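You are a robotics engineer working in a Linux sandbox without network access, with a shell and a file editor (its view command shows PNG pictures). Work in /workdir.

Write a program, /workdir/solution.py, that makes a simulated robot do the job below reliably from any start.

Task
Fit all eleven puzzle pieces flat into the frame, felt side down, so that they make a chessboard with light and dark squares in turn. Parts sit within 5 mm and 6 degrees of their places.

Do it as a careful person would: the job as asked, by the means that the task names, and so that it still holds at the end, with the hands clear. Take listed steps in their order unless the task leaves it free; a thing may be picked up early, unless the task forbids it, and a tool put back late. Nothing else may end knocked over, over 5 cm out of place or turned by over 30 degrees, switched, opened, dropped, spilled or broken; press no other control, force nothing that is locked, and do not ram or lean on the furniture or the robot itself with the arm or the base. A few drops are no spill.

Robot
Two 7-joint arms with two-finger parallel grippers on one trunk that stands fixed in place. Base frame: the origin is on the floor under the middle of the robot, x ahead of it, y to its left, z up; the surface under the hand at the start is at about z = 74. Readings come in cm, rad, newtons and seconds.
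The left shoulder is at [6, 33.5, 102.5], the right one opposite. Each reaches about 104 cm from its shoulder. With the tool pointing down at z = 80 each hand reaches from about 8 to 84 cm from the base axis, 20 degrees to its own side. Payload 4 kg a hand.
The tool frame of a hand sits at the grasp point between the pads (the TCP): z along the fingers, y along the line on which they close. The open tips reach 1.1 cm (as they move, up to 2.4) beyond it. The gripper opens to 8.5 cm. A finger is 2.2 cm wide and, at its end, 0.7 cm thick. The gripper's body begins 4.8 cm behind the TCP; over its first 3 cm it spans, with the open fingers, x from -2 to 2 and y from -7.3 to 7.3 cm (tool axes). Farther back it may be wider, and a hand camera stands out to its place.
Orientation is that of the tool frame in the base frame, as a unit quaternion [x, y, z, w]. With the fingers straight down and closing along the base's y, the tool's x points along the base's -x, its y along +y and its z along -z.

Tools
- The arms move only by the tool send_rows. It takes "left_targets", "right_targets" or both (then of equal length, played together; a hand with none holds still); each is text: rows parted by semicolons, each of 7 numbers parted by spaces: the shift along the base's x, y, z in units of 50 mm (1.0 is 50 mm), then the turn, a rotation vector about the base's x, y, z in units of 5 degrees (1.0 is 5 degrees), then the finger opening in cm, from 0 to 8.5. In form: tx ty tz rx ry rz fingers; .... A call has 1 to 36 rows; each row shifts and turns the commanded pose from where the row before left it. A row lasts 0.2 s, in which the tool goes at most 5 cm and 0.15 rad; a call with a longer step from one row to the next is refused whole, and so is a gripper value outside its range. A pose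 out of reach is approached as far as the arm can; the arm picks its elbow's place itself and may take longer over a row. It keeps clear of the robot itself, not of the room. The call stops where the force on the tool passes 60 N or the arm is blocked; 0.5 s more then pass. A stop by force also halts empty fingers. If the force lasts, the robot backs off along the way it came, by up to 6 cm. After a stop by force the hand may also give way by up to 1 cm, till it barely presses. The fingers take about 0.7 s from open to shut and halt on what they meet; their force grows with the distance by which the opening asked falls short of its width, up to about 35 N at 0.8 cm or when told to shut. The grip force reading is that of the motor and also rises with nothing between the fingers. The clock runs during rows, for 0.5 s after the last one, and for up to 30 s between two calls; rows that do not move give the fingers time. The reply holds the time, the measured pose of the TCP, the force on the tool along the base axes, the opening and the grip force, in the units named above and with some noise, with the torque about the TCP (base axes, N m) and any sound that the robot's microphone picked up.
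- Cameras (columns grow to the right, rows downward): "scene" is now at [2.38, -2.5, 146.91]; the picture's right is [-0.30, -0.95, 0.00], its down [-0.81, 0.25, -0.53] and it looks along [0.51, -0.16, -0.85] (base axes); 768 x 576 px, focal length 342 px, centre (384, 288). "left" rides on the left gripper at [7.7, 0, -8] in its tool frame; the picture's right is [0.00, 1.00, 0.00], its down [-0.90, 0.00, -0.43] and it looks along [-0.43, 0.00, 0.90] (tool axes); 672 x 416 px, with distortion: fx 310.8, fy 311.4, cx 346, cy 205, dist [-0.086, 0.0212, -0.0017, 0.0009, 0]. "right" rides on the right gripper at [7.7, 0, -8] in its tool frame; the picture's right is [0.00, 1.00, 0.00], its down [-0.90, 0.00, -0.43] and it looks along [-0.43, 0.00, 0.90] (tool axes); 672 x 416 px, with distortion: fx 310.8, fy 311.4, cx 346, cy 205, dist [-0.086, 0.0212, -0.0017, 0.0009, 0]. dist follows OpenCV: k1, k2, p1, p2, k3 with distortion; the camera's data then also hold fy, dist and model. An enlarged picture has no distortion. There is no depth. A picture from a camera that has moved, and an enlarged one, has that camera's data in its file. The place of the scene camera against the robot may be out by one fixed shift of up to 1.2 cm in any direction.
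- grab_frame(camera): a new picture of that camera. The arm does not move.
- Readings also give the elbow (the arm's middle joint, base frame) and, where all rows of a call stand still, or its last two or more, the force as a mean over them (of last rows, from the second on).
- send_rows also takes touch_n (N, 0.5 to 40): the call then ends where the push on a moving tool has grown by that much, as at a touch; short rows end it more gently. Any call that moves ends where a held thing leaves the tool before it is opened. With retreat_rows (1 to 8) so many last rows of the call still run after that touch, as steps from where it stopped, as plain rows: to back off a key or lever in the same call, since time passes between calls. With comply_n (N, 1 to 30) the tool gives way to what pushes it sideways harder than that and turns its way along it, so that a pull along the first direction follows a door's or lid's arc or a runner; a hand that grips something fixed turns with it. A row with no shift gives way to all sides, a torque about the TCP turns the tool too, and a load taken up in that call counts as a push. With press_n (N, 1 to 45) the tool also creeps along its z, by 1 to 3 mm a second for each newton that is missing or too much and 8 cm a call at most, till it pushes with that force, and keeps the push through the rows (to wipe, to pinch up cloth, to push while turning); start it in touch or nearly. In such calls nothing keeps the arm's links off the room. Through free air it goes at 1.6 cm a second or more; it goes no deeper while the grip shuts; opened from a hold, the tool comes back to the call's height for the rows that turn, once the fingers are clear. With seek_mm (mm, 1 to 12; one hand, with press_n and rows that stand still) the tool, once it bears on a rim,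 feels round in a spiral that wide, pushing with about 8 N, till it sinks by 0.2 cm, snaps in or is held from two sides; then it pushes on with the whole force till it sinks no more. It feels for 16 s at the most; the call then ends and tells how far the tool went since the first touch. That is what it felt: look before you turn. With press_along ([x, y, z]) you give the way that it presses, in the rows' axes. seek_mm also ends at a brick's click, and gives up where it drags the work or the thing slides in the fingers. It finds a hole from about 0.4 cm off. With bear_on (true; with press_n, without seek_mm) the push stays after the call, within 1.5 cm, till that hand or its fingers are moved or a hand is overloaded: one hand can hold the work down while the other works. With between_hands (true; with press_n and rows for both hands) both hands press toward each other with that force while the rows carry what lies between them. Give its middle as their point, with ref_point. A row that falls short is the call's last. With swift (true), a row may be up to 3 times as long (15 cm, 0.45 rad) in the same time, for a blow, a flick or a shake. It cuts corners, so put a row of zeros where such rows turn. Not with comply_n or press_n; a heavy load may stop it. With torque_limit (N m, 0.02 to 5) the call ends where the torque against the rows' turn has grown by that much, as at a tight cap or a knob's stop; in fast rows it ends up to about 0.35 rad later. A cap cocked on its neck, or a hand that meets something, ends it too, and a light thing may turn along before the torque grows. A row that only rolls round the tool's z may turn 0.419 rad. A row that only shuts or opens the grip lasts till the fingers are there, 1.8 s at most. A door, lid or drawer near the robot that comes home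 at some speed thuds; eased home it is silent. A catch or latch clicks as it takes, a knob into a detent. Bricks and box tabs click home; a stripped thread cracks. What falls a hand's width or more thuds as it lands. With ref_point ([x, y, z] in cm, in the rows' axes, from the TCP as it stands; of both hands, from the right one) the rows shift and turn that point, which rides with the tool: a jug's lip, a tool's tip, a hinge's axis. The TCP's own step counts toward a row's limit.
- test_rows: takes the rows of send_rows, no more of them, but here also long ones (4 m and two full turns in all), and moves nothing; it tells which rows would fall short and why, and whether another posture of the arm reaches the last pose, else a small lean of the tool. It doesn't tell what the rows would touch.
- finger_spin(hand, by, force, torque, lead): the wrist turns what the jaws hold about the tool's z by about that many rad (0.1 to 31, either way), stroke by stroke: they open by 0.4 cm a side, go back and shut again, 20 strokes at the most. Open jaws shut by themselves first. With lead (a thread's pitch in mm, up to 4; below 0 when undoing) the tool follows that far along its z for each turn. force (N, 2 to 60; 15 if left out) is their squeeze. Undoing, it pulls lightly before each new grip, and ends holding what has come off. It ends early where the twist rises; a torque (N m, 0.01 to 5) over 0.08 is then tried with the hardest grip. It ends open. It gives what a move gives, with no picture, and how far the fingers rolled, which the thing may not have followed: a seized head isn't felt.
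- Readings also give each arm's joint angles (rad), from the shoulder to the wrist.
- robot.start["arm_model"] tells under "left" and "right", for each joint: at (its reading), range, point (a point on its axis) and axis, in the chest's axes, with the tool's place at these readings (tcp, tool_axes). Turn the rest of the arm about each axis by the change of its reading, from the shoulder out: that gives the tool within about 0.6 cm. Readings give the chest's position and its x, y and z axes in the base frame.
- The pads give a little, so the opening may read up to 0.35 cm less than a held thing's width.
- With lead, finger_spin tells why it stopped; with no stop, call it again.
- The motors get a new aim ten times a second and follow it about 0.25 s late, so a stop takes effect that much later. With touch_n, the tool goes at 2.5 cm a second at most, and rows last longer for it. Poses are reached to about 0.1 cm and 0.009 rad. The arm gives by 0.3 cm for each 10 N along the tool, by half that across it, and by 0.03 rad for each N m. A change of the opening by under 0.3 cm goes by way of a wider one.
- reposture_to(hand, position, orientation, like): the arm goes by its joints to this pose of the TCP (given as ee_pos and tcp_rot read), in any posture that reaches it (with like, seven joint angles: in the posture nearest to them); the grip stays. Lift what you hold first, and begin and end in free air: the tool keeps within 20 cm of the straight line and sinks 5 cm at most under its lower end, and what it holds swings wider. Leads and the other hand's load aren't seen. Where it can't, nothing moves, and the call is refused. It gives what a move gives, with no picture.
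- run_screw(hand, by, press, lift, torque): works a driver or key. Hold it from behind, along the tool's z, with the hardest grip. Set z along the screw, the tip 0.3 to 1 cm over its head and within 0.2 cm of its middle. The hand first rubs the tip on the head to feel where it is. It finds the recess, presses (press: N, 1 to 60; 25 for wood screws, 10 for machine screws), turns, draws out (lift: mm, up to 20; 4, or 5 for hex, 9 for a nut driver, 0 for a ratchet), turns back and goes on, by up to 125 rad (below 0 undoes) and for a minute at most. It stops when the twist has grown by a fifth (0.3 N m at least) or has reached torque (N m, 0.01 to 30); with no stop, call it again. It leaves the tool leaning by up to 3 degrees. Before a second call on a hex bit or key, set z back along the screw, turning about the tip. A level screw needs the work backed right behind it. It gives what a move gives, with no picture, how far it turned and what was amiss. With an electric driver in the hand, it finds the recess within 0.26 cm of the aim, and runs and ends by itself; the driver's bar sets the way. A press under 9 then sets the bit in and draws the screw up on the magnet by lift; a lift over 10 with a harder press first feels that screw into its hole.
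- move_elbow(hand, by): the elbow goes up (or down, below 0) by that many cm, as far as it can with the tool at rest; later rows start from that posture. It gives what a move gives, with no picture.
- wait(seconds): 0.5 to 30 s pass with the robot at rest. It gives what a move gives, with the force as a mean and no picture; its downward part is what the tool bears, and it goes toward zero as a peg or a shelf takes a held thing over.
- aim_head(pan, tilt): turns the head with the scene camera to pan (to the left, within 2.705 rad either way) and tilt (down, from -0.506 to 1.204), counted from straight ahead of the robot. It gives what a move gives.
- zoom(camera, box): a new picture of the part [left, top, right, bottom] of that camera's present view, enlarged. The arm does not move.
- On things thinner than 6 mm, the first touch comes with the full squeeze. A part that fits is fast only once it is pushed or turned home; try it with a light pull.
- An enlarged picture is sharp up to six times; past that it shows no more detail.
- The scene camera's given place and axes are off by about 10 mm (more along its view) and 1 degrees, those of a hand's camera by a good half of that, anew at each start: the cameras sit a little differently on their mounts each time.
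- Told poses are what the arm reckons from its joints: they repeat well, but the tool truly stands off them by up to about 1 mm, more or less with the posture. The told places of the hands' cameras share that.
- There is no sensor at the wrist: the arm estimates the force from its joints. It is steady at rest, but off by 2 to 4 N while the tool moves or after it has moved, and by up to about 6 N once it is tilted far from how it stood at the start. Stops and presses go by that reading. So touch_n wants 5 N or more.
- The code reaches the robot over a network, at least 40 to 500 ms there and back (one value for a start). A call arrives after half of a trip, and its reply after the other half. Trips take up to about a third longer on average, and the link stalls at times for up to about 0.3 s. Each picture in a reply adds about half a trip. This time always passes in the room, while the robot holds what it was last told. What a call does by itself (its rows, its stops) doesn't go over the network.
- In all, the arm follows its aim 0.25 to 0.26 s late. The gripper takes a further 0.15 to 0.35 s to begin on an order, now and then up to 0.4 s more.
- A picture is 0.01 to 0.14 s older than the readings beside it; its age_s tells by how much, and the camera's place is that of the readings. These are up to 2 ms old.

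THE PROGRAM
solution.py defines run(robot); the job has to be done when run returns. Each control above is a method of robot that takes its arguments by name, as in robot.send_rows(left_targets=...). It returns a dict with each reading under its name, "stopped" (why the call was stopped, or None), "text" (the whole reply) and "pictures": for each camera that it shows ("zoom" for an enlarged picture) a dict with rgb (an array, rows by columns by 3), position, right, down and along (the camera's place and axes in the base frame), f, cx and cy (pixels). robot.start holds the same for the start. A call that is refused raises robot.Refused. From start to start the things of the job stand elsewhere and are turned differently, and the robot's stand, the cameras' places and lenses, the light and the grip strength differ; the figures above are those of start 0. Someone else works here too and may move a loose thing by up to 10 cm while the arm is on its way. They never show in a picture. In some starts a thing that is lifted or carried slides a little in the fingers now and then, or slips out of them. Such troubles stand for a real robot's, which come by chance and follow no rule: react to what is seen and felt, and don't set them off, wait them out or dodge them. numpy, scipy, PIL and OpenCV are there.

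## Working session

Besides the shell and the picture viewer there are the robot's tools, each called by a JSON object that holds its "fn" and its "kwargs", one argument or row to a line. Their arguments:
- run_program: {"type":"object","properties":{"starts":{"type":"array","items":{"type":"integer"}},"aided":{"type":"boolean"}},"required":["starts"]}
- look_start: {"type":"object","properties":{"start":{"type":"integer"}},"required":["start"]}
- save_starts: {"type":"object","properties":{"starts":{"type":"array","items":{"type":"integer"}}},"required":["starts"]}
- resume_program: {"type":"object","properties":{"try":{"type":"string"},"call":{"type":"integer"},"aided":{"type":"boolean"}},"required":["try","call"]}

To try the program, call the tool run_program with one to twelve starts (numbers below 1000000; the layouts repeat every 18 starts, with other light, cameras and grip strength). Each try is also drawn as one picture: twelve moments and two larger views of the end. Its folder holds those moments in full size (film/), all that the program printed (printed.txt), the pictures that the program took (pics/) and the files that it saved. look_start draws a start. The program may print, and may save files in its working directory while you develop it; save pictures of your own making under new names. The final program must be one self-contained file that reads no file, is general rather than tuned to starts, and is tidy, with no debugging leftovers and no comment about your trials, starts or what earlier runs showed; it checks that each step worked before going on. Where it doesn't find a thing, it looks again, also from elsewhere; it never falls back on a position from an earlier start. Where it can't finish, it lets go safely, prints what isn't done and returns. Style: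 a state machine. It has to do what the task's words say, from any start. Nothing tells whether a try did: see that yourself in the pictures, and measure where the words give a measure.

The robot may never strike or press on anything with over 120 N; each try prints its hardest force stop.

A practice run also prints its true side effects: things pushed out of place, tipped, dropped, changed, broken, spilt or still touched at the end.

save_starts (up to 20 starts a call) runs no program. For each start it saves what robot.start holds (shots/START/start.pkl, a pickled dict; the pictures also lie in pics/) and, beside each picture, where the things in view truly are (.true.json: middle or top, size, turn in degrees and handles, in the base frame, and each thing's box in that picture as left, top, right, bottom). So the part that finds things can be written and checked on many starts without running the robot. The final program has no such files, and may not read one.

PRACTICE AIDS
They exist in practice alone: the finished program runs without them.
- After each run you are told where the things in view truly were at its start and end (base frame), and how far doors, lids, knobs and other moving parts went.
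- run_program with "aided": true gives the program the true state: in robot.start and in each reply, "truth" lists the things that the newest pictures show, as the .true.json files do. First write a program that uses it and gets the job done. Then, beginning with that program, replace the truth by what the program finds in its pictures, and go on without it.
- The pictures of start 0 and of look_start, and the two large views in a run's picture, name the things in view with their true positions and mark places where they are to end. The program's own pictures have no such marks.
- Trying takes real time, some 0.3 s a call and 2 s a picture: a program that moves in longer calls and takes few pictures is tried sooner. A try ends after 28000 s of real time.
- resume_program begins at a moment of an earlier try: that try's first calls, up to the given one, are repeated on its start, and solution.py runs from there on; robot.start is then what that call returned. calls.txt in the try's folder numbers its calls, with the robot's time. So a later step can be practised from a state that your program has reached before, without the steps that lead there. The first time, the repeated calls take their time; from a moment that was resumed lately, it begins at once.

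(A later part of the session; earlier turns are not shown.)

View /workdir/tmp/a.png

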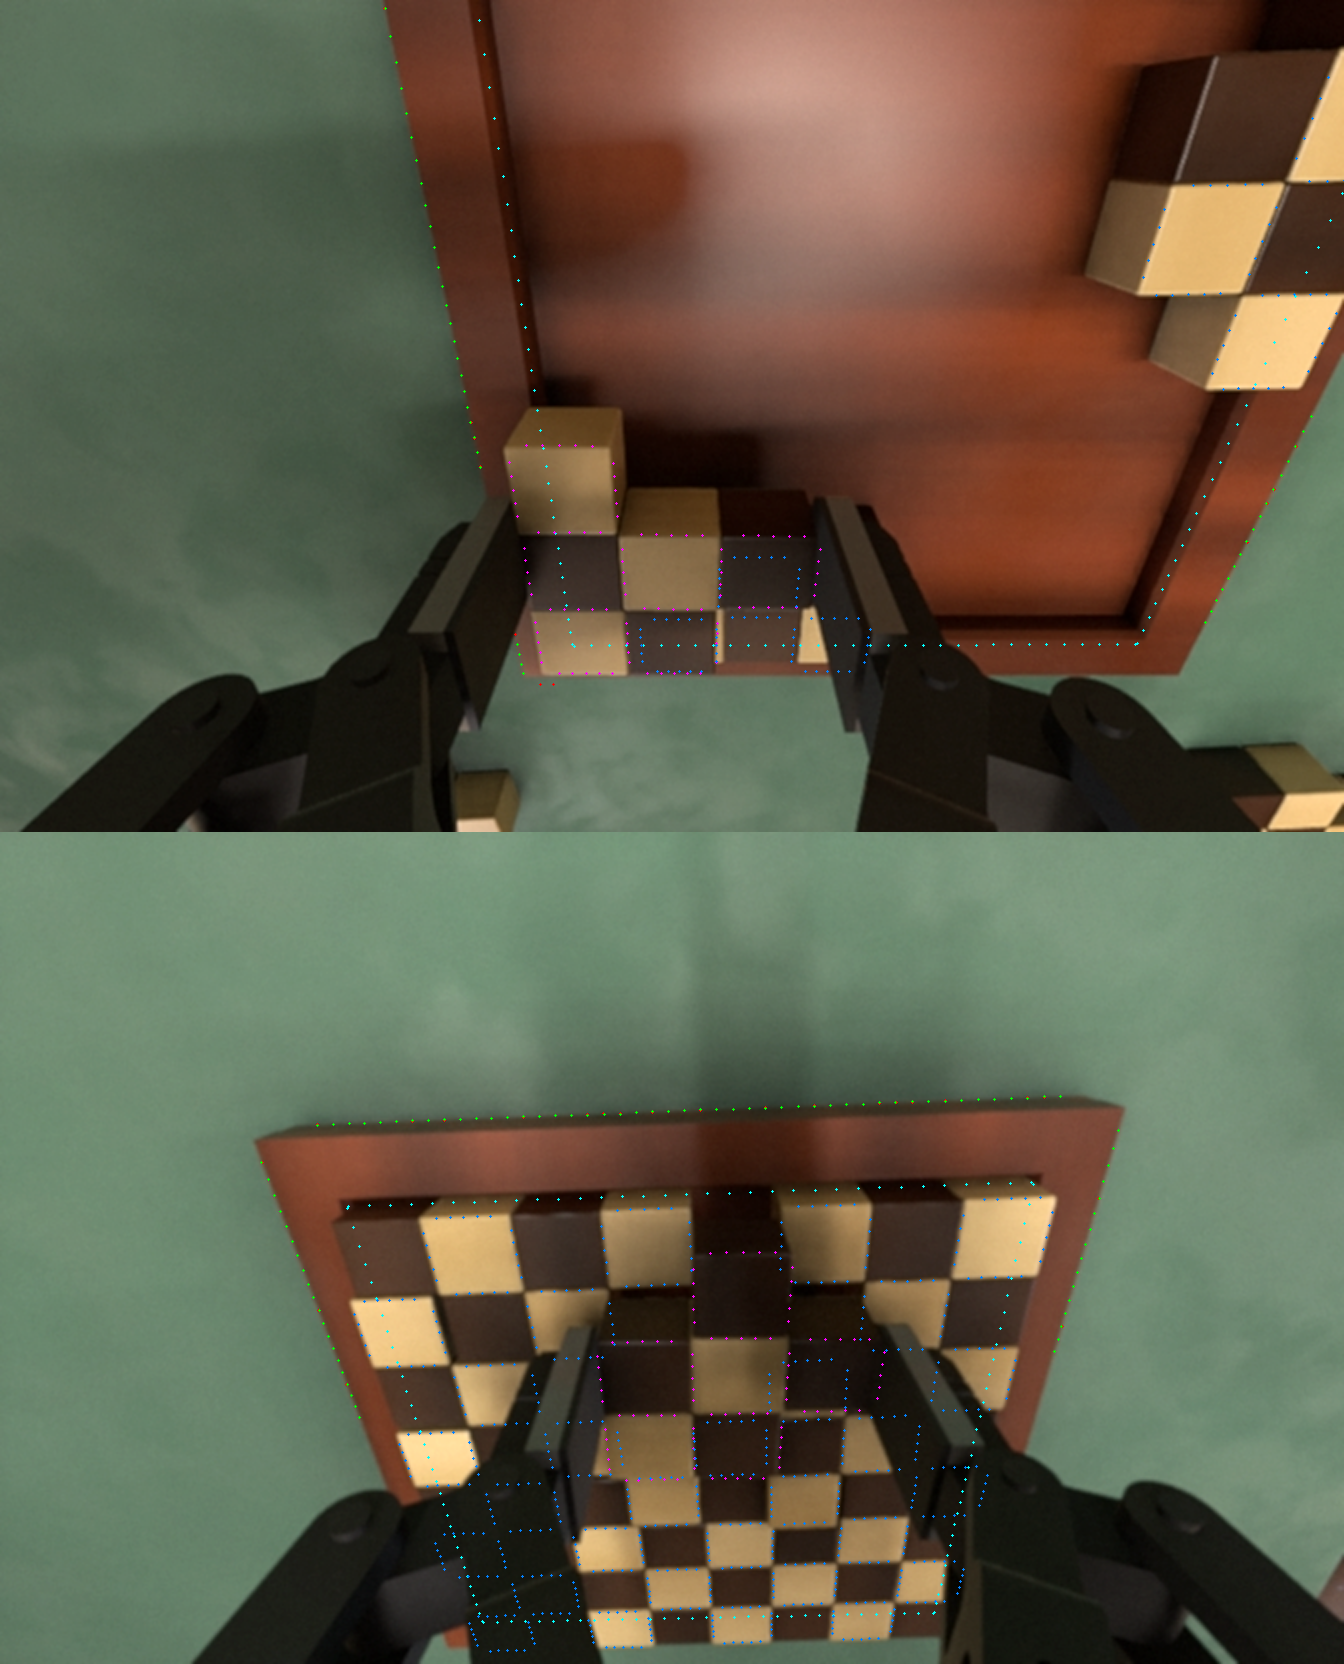

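```bash
cd /workdir && wc -l src/*.py && cat build.sh
```

```text
  340 src/a_geometry.py
  268 src/b_vision.py
  136 src/c_arm.py
  216 src/d_world.py
  235 src/e_plan.py
  510 src/f_job.py
 1705 total
#!/bin/bash
# ./build.sh dev|drop|final
cd /workdir; cat src/[a-y]_*.py > solution.py
if [ "$1" != final ]; then cat dev/tail.py >> solution.py; fi
if [ "$1" = drop ]; then cat dev/drop.py >> solution.py; fi
python -m py_compile solution.py && wc -l solution.py
```

```bash
cd /workdir && cat src/a_*.py src/b_*.py
```

```text
"""Fit the eleven pieces of a chessboard puzzle into their frame.

The head camera finds the frame and the pieces. The hand cameras are calibrated on a piece and
then measure each piece before the grip, in the fingers, and against the frame and its neighbours.
A planner picks the turn of the board, the order, the arm and the grip, and sets a piece down for
a new grip where no single grip serves. A state machine runs the job and checks every step.

Lengths are in cm, angles in rad, and a pose is a 4 x 4 matrix.
"""
from collections import Counter, namedtuple
from contextlib import suppress
from enum import Enum
from itertools import permutations, product

import cv2
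import numpy as np
from scipy.ndimage import distance_transform_edt, gaussian_filter1d
from scipy.optimize import least_squares, linear_sum_assignment
from scipy.spatial.transform import Rotation, Slerp

DEG = np.pi / 180
UP = np.array([0.0, 0.0, 1.0])
SIDES = ((1, 0), (0, 1), (-1, 0), (0, -1))

# The puzzle: each piece from above, row by row, with its light and dark squares.
PATTERNS = ("L./DL/LD/D.", ".DL/.LD/LD.", ".L.L/LDLD", ".D/DL/.D/.L", "LD/DL/L./D.", "LD/DL/.D",
            ".D./DLD/.DL", ".DL/DLD/..L", "LDL/DL./L..", ".D./DL./LDL", "LDLD/DL..")
CELL, THICK, BEVEL = 2.0, 1.8, 0.05
PLAY = 0.1                          # gap between neighbours in the finished board
FRAME_OUT, FRAME_IN = 9.65, 8.05    # half widths of the frame
RIM, FLOOR = 1.6, 0.8               # heights over the table
SEAT = FLOOR + THICK                # top of a piece that lies in the frame

# The robot.
TABLE_Z = 74.0                      # rough height of the table; the arms feel for the true one
UPPER_ARM, FOREARM, WRIST = 42.07, 31.44, 30.95
CAMERA_AT, CAMERA_ALONG = np.array([7.7, 0.0, -8.0]), np.array([-0.43, 0.0, 0.90])
WIDE_OPEN = 8.5
PAD = 1.1                           # half width of a finger

# Kinds of edge that the cameras measure.
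BETWEEN, LIGHT_SIDE, DARK_SIDE, RIM_TOP, RIM_FOOT = range(5)


# ------------------------------------------------------------------------------------ poses

def make_pose(rotation, position):
    pose = np.zeros(np.shape(rotation)[:-2] + (4, 4))
    pose[..., :3, :3], pose[..., :3, 3], pose[..., 3, 3] = rotation, position, 1.0
    return pose


def flat_pose(x, y, z, yaw=0.0):
    return make_pose(Rotation.from_rotvec(yaw * UP).as_matrix(), (x, y, z))


def twist(values):
    """The pose for a shift and a rotation vector."""
    return make_pose(Rotation.from_rotvec(values[3:]).as_matrix(), values[:3])


def untwist(pose):
    return np.r_[pose[:3, 3], Rotation.from_matrix(pose[:3, :3]).as_rotvec()]


def between(first, second):
    """The second pose as seen from the first."""
    return np.linalg.inv(first) @ second


def place(pose, points):
    """Points given in a pose's frame, in the outer frame; takes a stack of poses too."""
    return points @ np.swapaxes(pose[..., :3, :3], -1, -2) + pose[..., None, :3, 3]


def raised(pose, height):
    pose = pose.copy()
    pose[..., 2, 3] += height
    return pose


def yaw_of(pose):
    return np.arctan2(pose[..., 1, 0], pose[..., 0, 0])


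def slope_of(pose):
    return np.arccos(np.clip(pose[..., 2, 2], -1, 1))


def flattened(pose, z):
    return flat_pose(pose[0, 3], pose[1, 3], z, yaw_of(pose))


def wrap(angle, period=2 * np.pi):
    return (angle + period / 2) % period - period / 2


def unit(vectors):
    return vectors / np.maximum(np.linalg.norm(vectors, axis=-1, keepdims=True), 1e-9)


def ramp(values, low, high):
    return np.clip((values - low) / (high - low), 0, 1)


def mismatch(first, second):
    """Distance and angle between two poses."""
    step = untwist(between(first, second))
    return np.linalg.norm(step[:3]), np.linalg.norm(step[3:])


def tool_axes(yaw, lean):
    """Fingers down and the camera toward yaw; a lean swings the fingertips to the camera's side."""
    ahead = np.array([np.cos(yaw), np.sin(yaw), 0.0])
    x = np.cos(lean) * ahead + np.sin(lean) * UP
    z = np.sin(lean) * ahead - np.cos(lean) * UP
    return np.column_stack([x, np.cross(z, x), z])


# --------------------------------------------------------------------------------- the hand

def tip_reach(opening):
    """How far the fingertips stand beyond the TCP."""
    return np.interp(opening, (0, 2, 3, 4, 5, 6, 7, 8.5), (2.40, 2.44, 2.38, 2.27, 2.11, 1.90, 1.63, 1.12))


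def finger_points(opening):
    """Points all over both fingers, in the tool frame."""
    levels = ((0, PAD, 0.7), (0.5, PAD, 0.8), (1, PAD, 0.9), (2, PAD, 1.4), (3.5, 1.4, 2.4))
    return np.array([(x * half, side * (opening / 2 + y * thick), tip_reach(opening) - back)
                     for (back, half, thick), side, x, y
                     in product(levels, (-1, 1), (-1, -0.5, 0, 0.5, 1), (0, 0.5, 1))])


def body_points():
    """Points on the gripper's linkage, body and camera, in the tool frame."""
    linkage = product((-2, 2), (-5.5, -3, 0, 3, 5.5), (-3.0,))
    body = product((-2, 2), (-7.3, -4, 0, 4, 7.3), (-4.8,))
    barrel = product((-4.5, 0, 4.5), (-4.5, 0, 4.5), (-9.0, -15.0))
    camera = product((5.3, 10.5), (-2.5, 2.5), (-7.0, -12.0))
    return np.array([*linkage, *body, *barrel, *camera])


def hand_points(*openings):
    return np.concatenate([body_points(), *map(finger_points, openings)])


def hand_boxes(tool, opening):
    """The fingers and the body as boxes that can hide things from the hand's camera."""
    tip, half = tip_reach(opening), opening / 2
    boxes = [((-2.0, -7.3, -12.0), (2.0, 7.3, -4.8))]
    for wide, out, low, high in ((PAD, 1.2, tip - 2, tip), (1.4, 2.6, tip - 4.5, tip - 2), (2.0, 4.0, -4.8, tip - 4.5)):
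        boxes += [((-wide, half, low), (wide, half + out, high)), ((-wide, -half - out, low), (wide, -half, high))]
    return tool, np.array(boxes)


def hidden(points, eye, solids, margin=0.2):
    """Which points lie behind one of the solids, each a pose with its boxes."""
    result = np.zeros(len(points), bool)
    for pose, boxes in solids:
        inverse = np.linalg.inv(pose)
        start, end = place(inverse, points)[:, None], place(inverse, eye[None])
        way = np.where(abs(end - start) < 1e-9, 1e-9, end - start)
        low, high = (boxes[:, 0] - margin - start) / way, (boxes[:, 1] + margin - start) / way
        enter, leave = np.minimum(low, high).max(2), np.maximum(low, high).min(2)
        result |= ((enter < leave) & (leave > 0) & (enter < 1)).any(1)
    return result


# ------------------------------------------------------------------------------- the puzzle

Grip = namedtuple("Grip", "tool width lean depth cost")


class Shape:
    """One piece. Its frame lies in the middle of its top, z up."""

    def __init__(self, pattern):
        squares = [(x, -y, mark == "L") for y, row in enumerate(pattern.split("/"))
                   for x, mark in enumerate(row) if mark != "."]
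        grid = np.array(squares)[:, :2]
        self.cells = CELL * (grid - (grid.min(0) + grid.max(0)) / 2)
        self.light = np.array([light for _, _, light in squares])
        self.tops = np.c_[self.cells, np.zeros(len(grid))]
        self.boxes = np.stack([self.tops - (CELL / 2, CELL / 2, THICK), self.tops + (CELL / 2, CELL / 2, 0)], 1)
        self.corners = np.array([(x + dx, y + dy, z) for (x, y), dx, dy, z
                                 in product(self.cells, (-1, 1), (-1, 1), (0, -THICK))])
        self.edges = self._edges({(x, y) for x, y, _ in squares}, squares)
        self.light_edges = self.edges[self.edges[:, 6] != DARK_SIDE]
        self.grips = self._grips()
        self.tools = np.array([grip.tool for grip in self.grips])

    def _edges(self, taken, squares):
        """Rows of point, outward normal and kind along the edges of the top."""
        rows = []
        for (x, y, light), middle in zip(squares, self.cells):
            for nx, ny in SIDES:
                inner = (x + nx, y + ny) in taken
                if inner and not light:
                    continue
                kind = BETWEEN if inner else LIGHT_SIDE if light else DARK_SIDE
                out = {BETWEEN: 0.992, LIGHT_SIDE: 0.958, DARK_SIDE: 0.942}[kind]    # where the bevels show the edge
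                rows += [(middle[0] + nx * out - ny * s, middle[1] + ny * out + nx * s, -BEVEL, nx, ny, 0, kind)
                         for s in np.linspace(-0.6, 0.6, 5)]
        return np.array(rows)

    def _grips(self):
        """All tool poses in which both pads meet flat, opposite sides of the piece."""
        grips = []
        pad = np.array(list(product(np.linspace(-PAD, PAD, 23), np.arange(0.05, 3, 0.1))))
        for yaw, lean, depth in product(np.arange(4) * 90 * DEG, np.array([-18, 0, 10, 18, 25, 31, 37]) * DEG,
                                        (0.78, 1.35)):
            axes = tool_axes(yaw, lean)
            ahead = np.array([np.cos(yaw), np.sin(yaw), 0.0])
            along, across = self.tops @ ahead, self.tops @ axes[:, 1]
            tip_z = PAD * abs(np.sin(lean)) - depth
            points = pad[:, :1] * axes[:, 0] - pad[:, 1:] * axes[:, 2] + tip_z * UP
            patch = points[points[:, 2] < 0] @ ahead
            for at in np.arange(-4, 4.01, 0.25):
                near = (along + 1.25 > at + patch.min()) & (along - 1.25 < at + patch.max())
                if not near.any():
                    continue
                low, high = across[near].min(), across[near].max()
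                width = high - low + CELL - PLAY
                on_cell = abs(at + patch[:, None] - along) <= CELL / 2 + 1e-6
                both = (on_cell & (abs(across - low) < 0.1)).any(1) & (on_cell & (abs(across - high) < 0.1)).any(1)
                if width > 6 or both.mean() < 0.7 or np.ptp(patch[both]) < 1.2:
                    continue
                lever = abs(at + patch[both].mean() - along.mean())
                cost = (1.5 * (1 - both.mean()) + 0.35 * lever + 0.1 * lever ** 2 + 0.7 * (depth < 1)
                        + abs(lean) / (25 * DEG) + 0.6 * (lean < 0) + 0.3 * (width > 5) + 0.2 * (width < 3))
                tip = at * ahead + (low + high) / 2 * axes[:, 1] + tip_z * UP
                grips.append(Grip(make_pose(axes, tip - tip_reach(width) * axes[:, 2]), width, lean, depth, cost))
        return sorted(grips, key=lambda grip: grip.cost)


def frame_edges():
    """Rows of point, outward normal and kind round the frame, whose own frame lies on the table."""
    return np.array([(nx * FRAME_OUT - ny * s, ny * FRAME_OUT + nx * s, z, nx, ny, 0, kind)
                     for (nx, ny), s, (z, kind)
                     in product(SIDES, np.linspace(-9.2, 9.2, 47), ((RIM, RIM_TOP), (0, RIM_FOOT)))])


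def moved_edges(pose, edges):
    return np.c_[place(pose, edges[:, :3]), edges[:, 3:6] @ pose[:3, :3].T, edges[:, 6]]


def square_of(points):
    """Column and row of the board's squares under points given in the frame's own frame."""
    return np.floor(points[..., :2] / CELL + 4).astype(int)


def solve_puzzle(shapes):
    """The pose of every piece in the frame, such that the colours alternate."""
    options = [[] for _ in range(64)]
    for index, shape in enumerate(shapes):
        for turn, column, row in product(range(4), range(8), range(8)):
            pose = flat_pose(0, 0, SEAT, turn * 90 * DEG)
            pose[:2, 3] = CELL * (np.array([column, row]) - 3.5) - place(pose, shape.tops)[0, :2]
            squares = square_of(place(pose, shape.tops))
            if squares.min() >= 0 and squares.max() < 8 and np.all(squares.sum(1) % 2 == shape.light):
                bits = [int(bit) for bit in squares @ (1, 8)]
                options[min(bits)].append((index, sum(1 << bit for bit in bits), pose))

    def fill(covered, chosen):
        if len(chosen) == len(shapes):
            return [chosen[index] for index in range(len(shapes))]
        first_free = (~covered & (covered + 1)).bit_length() - 1
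        for index, bits, pose in options[first_free]:
            if index not in chosen and not covered & bits:
                solution = fill(covered | bits, {**chosen, index: pose})
                if solution:
                    return solution
        return None

    return fill(0, {})


class Puzzle:
    """The pieces, their places in the frame, and the gaps that their true poses leave."""
    WALL = -1

    def __init__(self):
        self.shapes = [Shape(pattern) for pattern in PATTERNS]
        self.slots = solve_puzzle(self.shapes)
        self.owner = {}
        for index, (shape, slot) in enumerate(zip(self.shapes, self.slots)):
            self.owner.update({tuple(square): index for square in square_of(place(slot, shape.tops))})
        self.joints = []
        for (column, row), index in self.owner.items():
            for nx, ny in SIDES:
                other = self.owner.get((column + nx, row + ny), self.WALL)
                if other < index:
                    middle = CELL * (np.array([column, row]) - 3.5) + (nx, ny)
                    self.joints += [(index, other, middle + (-ny * s, nx * s), (nx, ny)) for s in (-0.9, 0.9)]
        self.closing = np.zeros((len(self.joints), len(self.shapes), 3))
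        for k, (index, other, point, (nx, ny)) in enumerate(self.joints):
            for piece, sign in ((index, 1), (other, -1)):
                if piece != self.WALL:
                    x, y = point - self.slots[piece][:2, 3]
                    self.closing[k, piece] = sign * np.array([nx, ny, x * ny - y * nx])

    def neighbours(self, index, side):
        """The pieces, or the wall, that a piece meets on one side."""
        return {self.owner.get((column + side[0], row + side[1]), self.WALL)
                for (column, row), owner in self.owner.items() if owner == index} - {index}

    def offset(self, index, pose):
        """Shift and turn of a pose in the frame from the piece's place."""
        slot = self.slots[index]
        return np.r_[pose[:2, 3] - slot[:2, 3], wrap(yaw_of(pose) - yaw_of(slot))]

    def best_pose(self, index, seated, alone=False):
        """Where a piece leaves the widest gaps, and the narrowest of them.

        The pieces still to come are fitted in as well, unless it is to be placed alone.
        """
        free = [index] if alone else [k for k in range(len(self.shapes)) if k == index or k not in seated]
        present = {self.WALL, *seated, *free}
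        rows = [k for k, (a, b, _, _) in enumerate(self.joints) if {a, b} <= present and {a, b} & set(free)]
        gaps = PLAY - sum((self.closing[rows, k] @ self.offset(k, pose) for k, pose in seated.items() if k != index),
                          np.zeros(len(rows)))
        closing = self.closing[rows][:, free].reshape(len(rows), -1)
        wanted, stiff = (2.3 if alone else 1.0) * PLAY, np.tile((1, 1, 6), len(free))

        def residuals(moves):
            return np.r_[np.maximum(wanted - gaps + closing @ moves, 0) ** 2 / PLAY, 0.1 * stiff * moves]

        moves = least_squares(residuals, np.zeros(3 * len(free))).x if rows else np.zeros(3)
        x, y, turn = moves.reshape(-1, 3)[free.index(index)]
< truncated lines 331-343 >
...pread marks")
Marks = namedtuple("Marks", "points kinds pixels normals")

# How far a fit may stray from its first guess: x, y, z and the turns about them.
NEARBY = np.array([0.1, 0.1, 0.005, 0.02 * DEG, 0.02 * DEG, 1.5 * DEG])
FLAT = np.array([2, 2, 0.005, 0.02 * DEG, 0.02 * DEG, 20 * DEG])
ON_TABLE = np.array([1, 1, 0.1, 0.25 * DEG, 0.25 * DEG, 10 * DEG])
GRIPPED = np.array([0.15, 0.15, 0.06, 0.6 * DEG, 0.6 * DEG, 1.5 * DEG])
SLIDING = np.array([0.5, 0.12, 0.5, 0.7 * DEG, 10 * DEG, 1.2 * DEG])    # between pads that close along y
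RESTING = np.array([2, 2, 0.4, 3 * DEG, 3 * DEG, 20 * DEG])
LEVEL = np.array([2, 2, 1.0, 0.4 * DEG, 0.4 * DEG, 20 * DEG])
ANY_WAY = np.array([2, 2, 1.0, 10 * DEG, 10 * DEG, 20 * DEG])


class View:
    """A picture without distortion, with the solids that hide parts of it."""

    def __init__(self, picture, mount=np.eye(4), solids=()):
        axes = np.column_stack([picture["right"], picture["down"], picture["along"]])
        self.told = make_pose(Rotation.from_matrix(axes).as_matrix(), picture["position"])
        self.pose = self.told @ mount
        self.eye = self.pose[:3, 3]
        self.focal = picture["f"]
        self.centre = np.array([picture["cx"], picture["cy"]]) - 0.5
        self.solids = list(solids)
        self.rgb = np.asarray(picture["rgb"], np.float32)
        self.size = np.array(self.rgb.shape[1::-1])
        # Colours count against the table's own, so that shade and colour cast drop out.
        red, self.green, blue = cv2.split(cv2.GaussianBlur(self.rgb, (0, 0), 0.8) + 4)
        tones = np.log([red / self.green, self.green / blue, self.green])
        greenish = (tones[0] < -0.08) & (tones[1] > 0.04)
        usual = np.median(tones[:, greenish], axis=1) if greenish.sum() > 3000 else (-0.21, 0.21, np.median(tones[2]))
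        self.warmth, yellowness, brightness = tones - np.reshape(usual, (3, 1, 1))
        self.layers = np.dstack([self.rgb, self.warmth]).astype(np.float32)
        self.table = (self.warmth < 0.11) & (self.green > blue)
        self.light = ramp(yellowness - 0.85 * self.warmth + 0.1 * brightness, -0.35, -0.19)
        self.dark = (1 - self.light) * (1 - 0.6 * ramp(self.warmth + 0.3 * brightness, 0.45, 0.65))

    def to_pixels(self, local):
        return local[..., :2] / np.maximum(local[..., 2:], 1e-3) * self.focal + self.centre

    def project(self, points):
        return self.to_pixels((points - self.eye) @ self.pose[:3, :3])

    def on_plane(self, pixels, z):
        rays = np.c_[(pixels - self.centre) / self.focal, np.ones(len(pixels))] @ self.pose[:3, :3].T
        return self.eye + rays * (z - self.eye[2]) / np.minimum(rays[:, 2:], -0.05)

    def sees(self, points, solids=(), border=3):
        pixels = self.project(points)
        inside = np.all((pixels > border) & (pixels < self.size - 1 - border), axis=1)
        return inside & ~hidden(points, self.eye, [*self.solids, *solids])

    def sample(self, image, points, outside=0.0):
        """An image's values where a grid of points in space appears in it."""
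        return cv2.remap(np.asarray(image, np.float32), self.project(points).astype(np.float32), None,
                         cv2.INTER_LINEAR, borderValue=outside)


def square_grid(middle, z, count, step):
    """Points on a level square, indexed [y, x], with count steps to each side of the middle."""
    x, y = np.meshgrid(*(c + step * np.arange(-count, count + 1) for c in middle[:2]))
    return np.dstack([x, y, np.full_like(x, z)])


def turned(image, yaw):
    """A square map in axes that are turned by yaw about its middle."""
    middle = (len(image) - 1) / 2
    return cv2.warpAffine(image, cv2.getRotationMatrix2D((middle, middle), yaw / DEG, 1), image.shape[::-1])


def find_marks(view, pose, edges, reach):
    """Seek each model edge in the picture, at most reach away from where the pose puts it."""
    points, normals, kinds = place(pose, edges[:, :3]), edges[:, 3:6] @ pose[:3, :3].T, edges[:, 6].astype(int)
    pixels = view.project(points)
    tangents = view.project(points + 0.1 * np.cross(pose[:3, 2], normals)) - pixels
    across = unit(tangents[:, ::-1] * (1, -1))
    scale = np.sum(across * (view.project(points + 0.1 * normals) - pixels), axis=1) / 0.1
    across *= np.sign(scale)[:, None]
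    limit = np.maximum(reach * abs(scale), 1.5)
    steps = np.arange(-np.ceil(limit.max()) - 3, np.ceil(limit.max()) + 3.1, 0.5)
    lines = pixels[:, None] + across[:, None] * steps[:, None]
    profile = np.mean([cv2.remap(view.layers, (lines + k * tangents[:, None]).astype(np.float32), None, cv2.INTER_LINEAR,
                                 borderMode=cv2.BORDER_REPLICATE) for k in (-1.2, -0.6, 0, 0.6, 1.2)], axis=0)
    fall = -2 * gaussian_filter1d(profile[..., :3], 2.0, axis=1, order=1)
    weights = np.array([(0.7, 0.7, -0.4), (0.9, 0.6, -0.5), (0, 0, 0), (1, -1, 0), (1, -1, 0)])
    strength = np.where(kinds[:, None] == DARK_SIDE, np.linalg.norm(fall, axis=2) * 0.7,
                        np.einsum("nsc,nc->ns", fall, weights[kinds]))
    peaks = np.zeros_like(strength)
    peaks[:, 1:-1] = strength[:, 1:-1] * (strength[:, 1:-1] >= np.maximum(strength[:, :-2], strength[:, 2:]))
    peaks[:, :-6] *= (kinds[:, None] < RIM_TOP) | (profile[:, 6:, 3] < 0.2)        # the table begins right at the rim
    nearness = np.maximum(1 - 0.5 * (steps / limit[:, None]) ** 2, 0) * (abs(steps) <= limit[:, None])
    best, rows = np.clip((peaks * nearness).argmax(1), 1, len(steps) - 2), np.arange(len(edges))
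    before, peak, after = (strength[rows, best + k] for k in (-1, 0, 1))
    offset = steps[best] + 0.25 * (before - after) / np.minimum(before - 2 * peak + after, -1e-6)
    needed = np.array([5.0, 5.0, 3.0, 2.5, 1.5])[kinds]
    found = (peaks * nearness)[rows, best] > needed
    return Marks(edges[found, :3], kinds[found], (pixels + across * offset[:, None])[found], across[found])


def mark_errors(view, in_camera, marks):
    """How far each mark lies off its edge, in cm at the thing, and what is normal for that."""
    local = place(in_camera, marks.points)
    size = local[:, 2] / view.focal
    return np.sum((view.to_pixels(local) - marks.pixels) * marks.normals, axis=1) * size, np.hypot(0.02, 0.3 * size)


def visible_edges(view, pose, edges, solids):
    """The edges that stand out in a view: those between squares and those on the outline."""
    points, kinds = place(pose, edges[:, :3]), edges[:, 6]
    facing = np.sum(unit(view.eye - points) * (edges[:, 3:6] @ pose[:3, :3].T), axis=1)
    clear = (kinds == BETWEEN) | np.where(kinds == RIM_FOOT, facing > 0.15, facing < 0)
    return edges[clear & view.sees(points, solids)]


def fit_pose(view, guess, edges, freedom, reaches=(0.5, 0.2, 0.1), solids=()):
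    """Move a thing's pose until its edges lie on those of the picture.

    The result tells which share of the visible edges bears the pose out, and how sure it is.
    """
    pose, support, spread = guess, 0.0, freedom
    marks = Marks(np.zeros((0, 3)), np.zeros(0), np.zeros((0, 2)), np.zeros((0, 2)))
    for reach in reaches:
        shown = visible_edges(view, pose, edges, solids)
        marks = find_marks(view, pose, shown, reach) if len(shown) >= 10 else marks
        if len(shown) < 10 or len(marks.points) < 8:
            return Fit(guess, 0.0, freedom, marks)
        for _ in range(6):
            in_camera = between(view.pose, pose)
            errors, noise = mark_errors(view, in_camera, marks)
            local = place(in_camera, marks.points)
            push = np.c_[marks.normals, -np.sum(marks.normals * local[:, :2], axis=1) / local[:, 2]] @ in_camera[:3, :3]
            jacobian = np.c_[push, np.cross(marks.points, push)]
            weights = 1 / (1 + (errors / np.maximum(reach / 3, 1.5 * noise)) ** 2) ** 2 / noise ** 2 / 2
            information = jacobian.T @ (weights[:, None] * jacobian) + np.diag(freedom ** -2.0)
            slope = jacobian.T @ (weights * errors) + untwist(between(guess, pose)) / freedom ** 2
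            pose = pose @ twist(-np.linalg.solve(information, slope))
        good = abs(errors) < 2.2 * noise
        support = np.sum(marks.kinds[good] != DARK_SIDE) / max(np.sum(shown[:, 6] != DARK_SIDE), 5)
        spread = np.sqrt(np.diag(np.linalg.inv(information)))
    return Fit(pose, support, spread, Marks(*(part[good] for part in marks)))


def match_shapes(view, shapes, plane, radius, explained=None):
    """For each shape, the score and the pose of its best match with its top in the plane, near its origin.

    Every square that the picture bears out counts for the match, unless known things explain it,
    and every other counts against it.
    """
    step = 0.2
    inner = int(radius / step)
    count = int(np.hypot(inner, inner) + 5.5 / step)
    grid = place(plane, square_grid((0, 0), 0, count, step))
    not_table = ramp(view.warmth, 0.07, 0.19)
    solid = np.min([view.sample(not_table, grid - depth * plane[:3, 2], 1.0) for depth in (0, 0.5, 1.0, 1.5)], axis=0)
    seen = view.sees(grid.reshape(-1, 3), border=0).reshape(solid.shape)
    taken = 0 if explained is None else view.sample(explained, grid)
    maps = [np.where(seen, 2 * solid * view.sample(share, grid) - 1 - taken, -0.3).astype(np.float32)
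            for share in (view.dark, view.light)]
    quarter_turns = [[np.rint(place(flat_pose(0, 0, 0, k * 90 * DEG), shape.tops)[:, :2] / step).astype(int)
                      for k in range(4)] for shape in shapes]
    best = [(-np.inf, None)] * len(shapes)
    for yaw in np.arange(0, 90, 3) * DEG:
        means = [cv2.blur(turned(image, yaw), (9, 9)) for image in maps]
        for index, shape in enumerate(shapes):
            for k, cells in enumerate(quarter_turns[index]):
                scores = sum(means[int(is_light)][y - inner:y + inner + 1, x - inner:x + inner + 1]
                             for (x, y), is_light in zip(cells + count, shape.light))
                _, score, _, at = cv2.minMaxLoc(scores)
                if score > best[index][0]:
                    x, y = step * (np.array(at) - inner)
                    best[index] = score, plane @ flat_pose(0, 0, 0, yaw) @ flat_pose(x, y, 0, k * 90 * DEG)
    return best


def match_frame(view, middle, z, radius, solids=()):
    """Score and pose of the best match for a red square rim with the table round it."""
    step = 0.4
    half = int((FRAME_OUT + 1.4) / step)
    grid = square_grid(middle, z + RIM, int(radius / step) + half, step)
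    seen = view.sees(grid.reshape(-1, 3), solids, 0).reshape(grid.shape[:2])
    red = (seen * view.sample(2 * ramp(view.warmth, 0.3, 0.6) - 1, grid)).astype(np.float32)
    green = (seen * (2 * np.maximum(*(view.sample(view.table, grid - down * UP) for down in (0, RIM))) - 1)).astype(np.float32)
    out = abs(square_grid((0, 0), 0, half, step)[..., :2]).max(2)
    rim, ring = (out > FRAME_IN) & (out < FRAME_OUT), out > FRAME_OUT
    best = -np.inf, None
    for yaw in np.arange(0, 90, 3) * DEG:
        scores = sum(cv2.matchTemplate(turned(image, yaw), (mask / mask.sum() / 2).astype(np.float32), cv2.TM_CCORR)
                     for image, mask in ((red, rim), (green, ring)))
        _, score, _, at = cv2.minMaxLoc(scores)
        if score > best[0]:
            x, y = step * (np.array(at) - (len(scores) - 1) / 2)
            best = score, flat_pose(*middle[:2], z, yaw) @ flat_pose(x, y, 0)
    return best


def table_outline(view):
    """The table's top in a picture of the head camera, as a mask."""
    table = cv2.morphologyEx(view.table.astype(np.uint8), cv2.MORPH_OPEN, np.ones((5, 5), np.uint8))
    count, labels, stats, _ = cv2.connectedComponentsWithStats(table)
    mask = np.zeros(table.shape, np.uint8)
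    if count > 1:
        areas = stats[1:, cv2.CC_STAT_AREA]
        large = np.isin(labels, 1 + np.flatnonzero(areas > 0.15 * areas.max()))
        cv2.fillConvexPoly(mask, cv2.convexHull(cv2.findNonZero(large.astype(np.uint8))), 1)
    return mask


def light_spots(view, z):
    """Places on the table with about as much light wood as a piece shows."""
    step = 0.4
    grid = square_grid((55, -8), z, int(72 / step), step)
    table = view.table.astype(np.float32)
    brightness = cv2.blur(view.green * table, (61, 61)) / np.maximum(cv2.blur(table, (61, 61)), 1e-3)
    on_table = cv2.erode(table_outline(view), np.ones((5, 5), np.uint8)) > 0
    light = view.sample(on_table & (view.green > 1.2 * brightness) & (view.warmth > 0.3), grid) > 0.5
    count, labels = cv2.connectedComponents(cv2.dilate(light.astype(np.uint8), np.ones((5, 5), np.uint8)))
    spots = [grid[light & (labels == label)] for label in range(1, count)]
    return [spot.mean(0) for spot in spots if 2.5 < len(spot) * step ** 2 < 90]


def box_round(view, points, margin, least=0.0):
    """The part of a view, in its own proportions, that holds the points."""
    pixels = view.project(points)
    low, high = pixels.min(0) - margin, pixels.max(0) + margin
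    half = view.size / 2 * np.clip(np.max((high - low) / view.size), least, 1)
    middle = np.clip((low + high) / 2, half, view.size - half)
    return [int(round(value)) for value in (*(middle - half), *(middle + half))]


def solve_mount(sightings, table):
    """How a hand's camera sits on its mount, from fits of one piece in views from several sides.

    Gives the correction to the camera's told pose, the piece's pose and the worst disagreement.
    """
    first = flattened(sightings[0][1].pose, table + THICK)
    view_noise = np.array([0.03, 0.03, 0.03, 0.12 * DEG, 0.12 * DEG, 0.12 * DEG])
    priors = np.r_[[0.6] * 3, [0.7 * DEG] * 3, 3, 3, 0.02, 0.3, np.tile(view_noise, len(sightings))]

    def residuals(values):
        mount, piece = twist(values[:6] * priors[:6]), first @ flat_pose(*(values[6:10] * priors[6:10]))
        parts = [values]
        for (view, fit), noise in zip(sightings, values[10:].reshape(-1, 6)):
            errors, normal = mark_errors(view, between(view.told @ mount @ twist(noise * view_noise), piece), fit.marks)
            parts.append(errors / normal / 1.5)
        return np.concatenate(parts)

    values = least_squares(residuals, np.zeros(len(priors))).x
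    found = values * priors
    return twist(found[:6]), first @ flat_pose(*found[6:10]), abs(values[10:]).max()


def solve_head_mount(view, anchors):
    """How the head camera sits on its mount, from things that both it and a hand's camera have placed."""
    priors = np.array([1.2] * 3 + [1.0 * DEG] * 3)
    corners = np.array(list(product((-3, 3), (-3, 3), (0,))))
    pixels = view.project(np.concatenate([place(seen, corners) for seen, _ in anchors]))
    points = np.concatenate([place(measured, corners) for _, measured in anchors])

    def residuals(values):
        local = place(np.linalg.inv(view.told @ twist(values * priors)), points)
        return np.r_[values, (view.to_pixels(local) - pixels).ravel()]

    return twist(least_squares(residuals, np.zeros(6), loss="cauchy", f_scale=2).x * priors)
```

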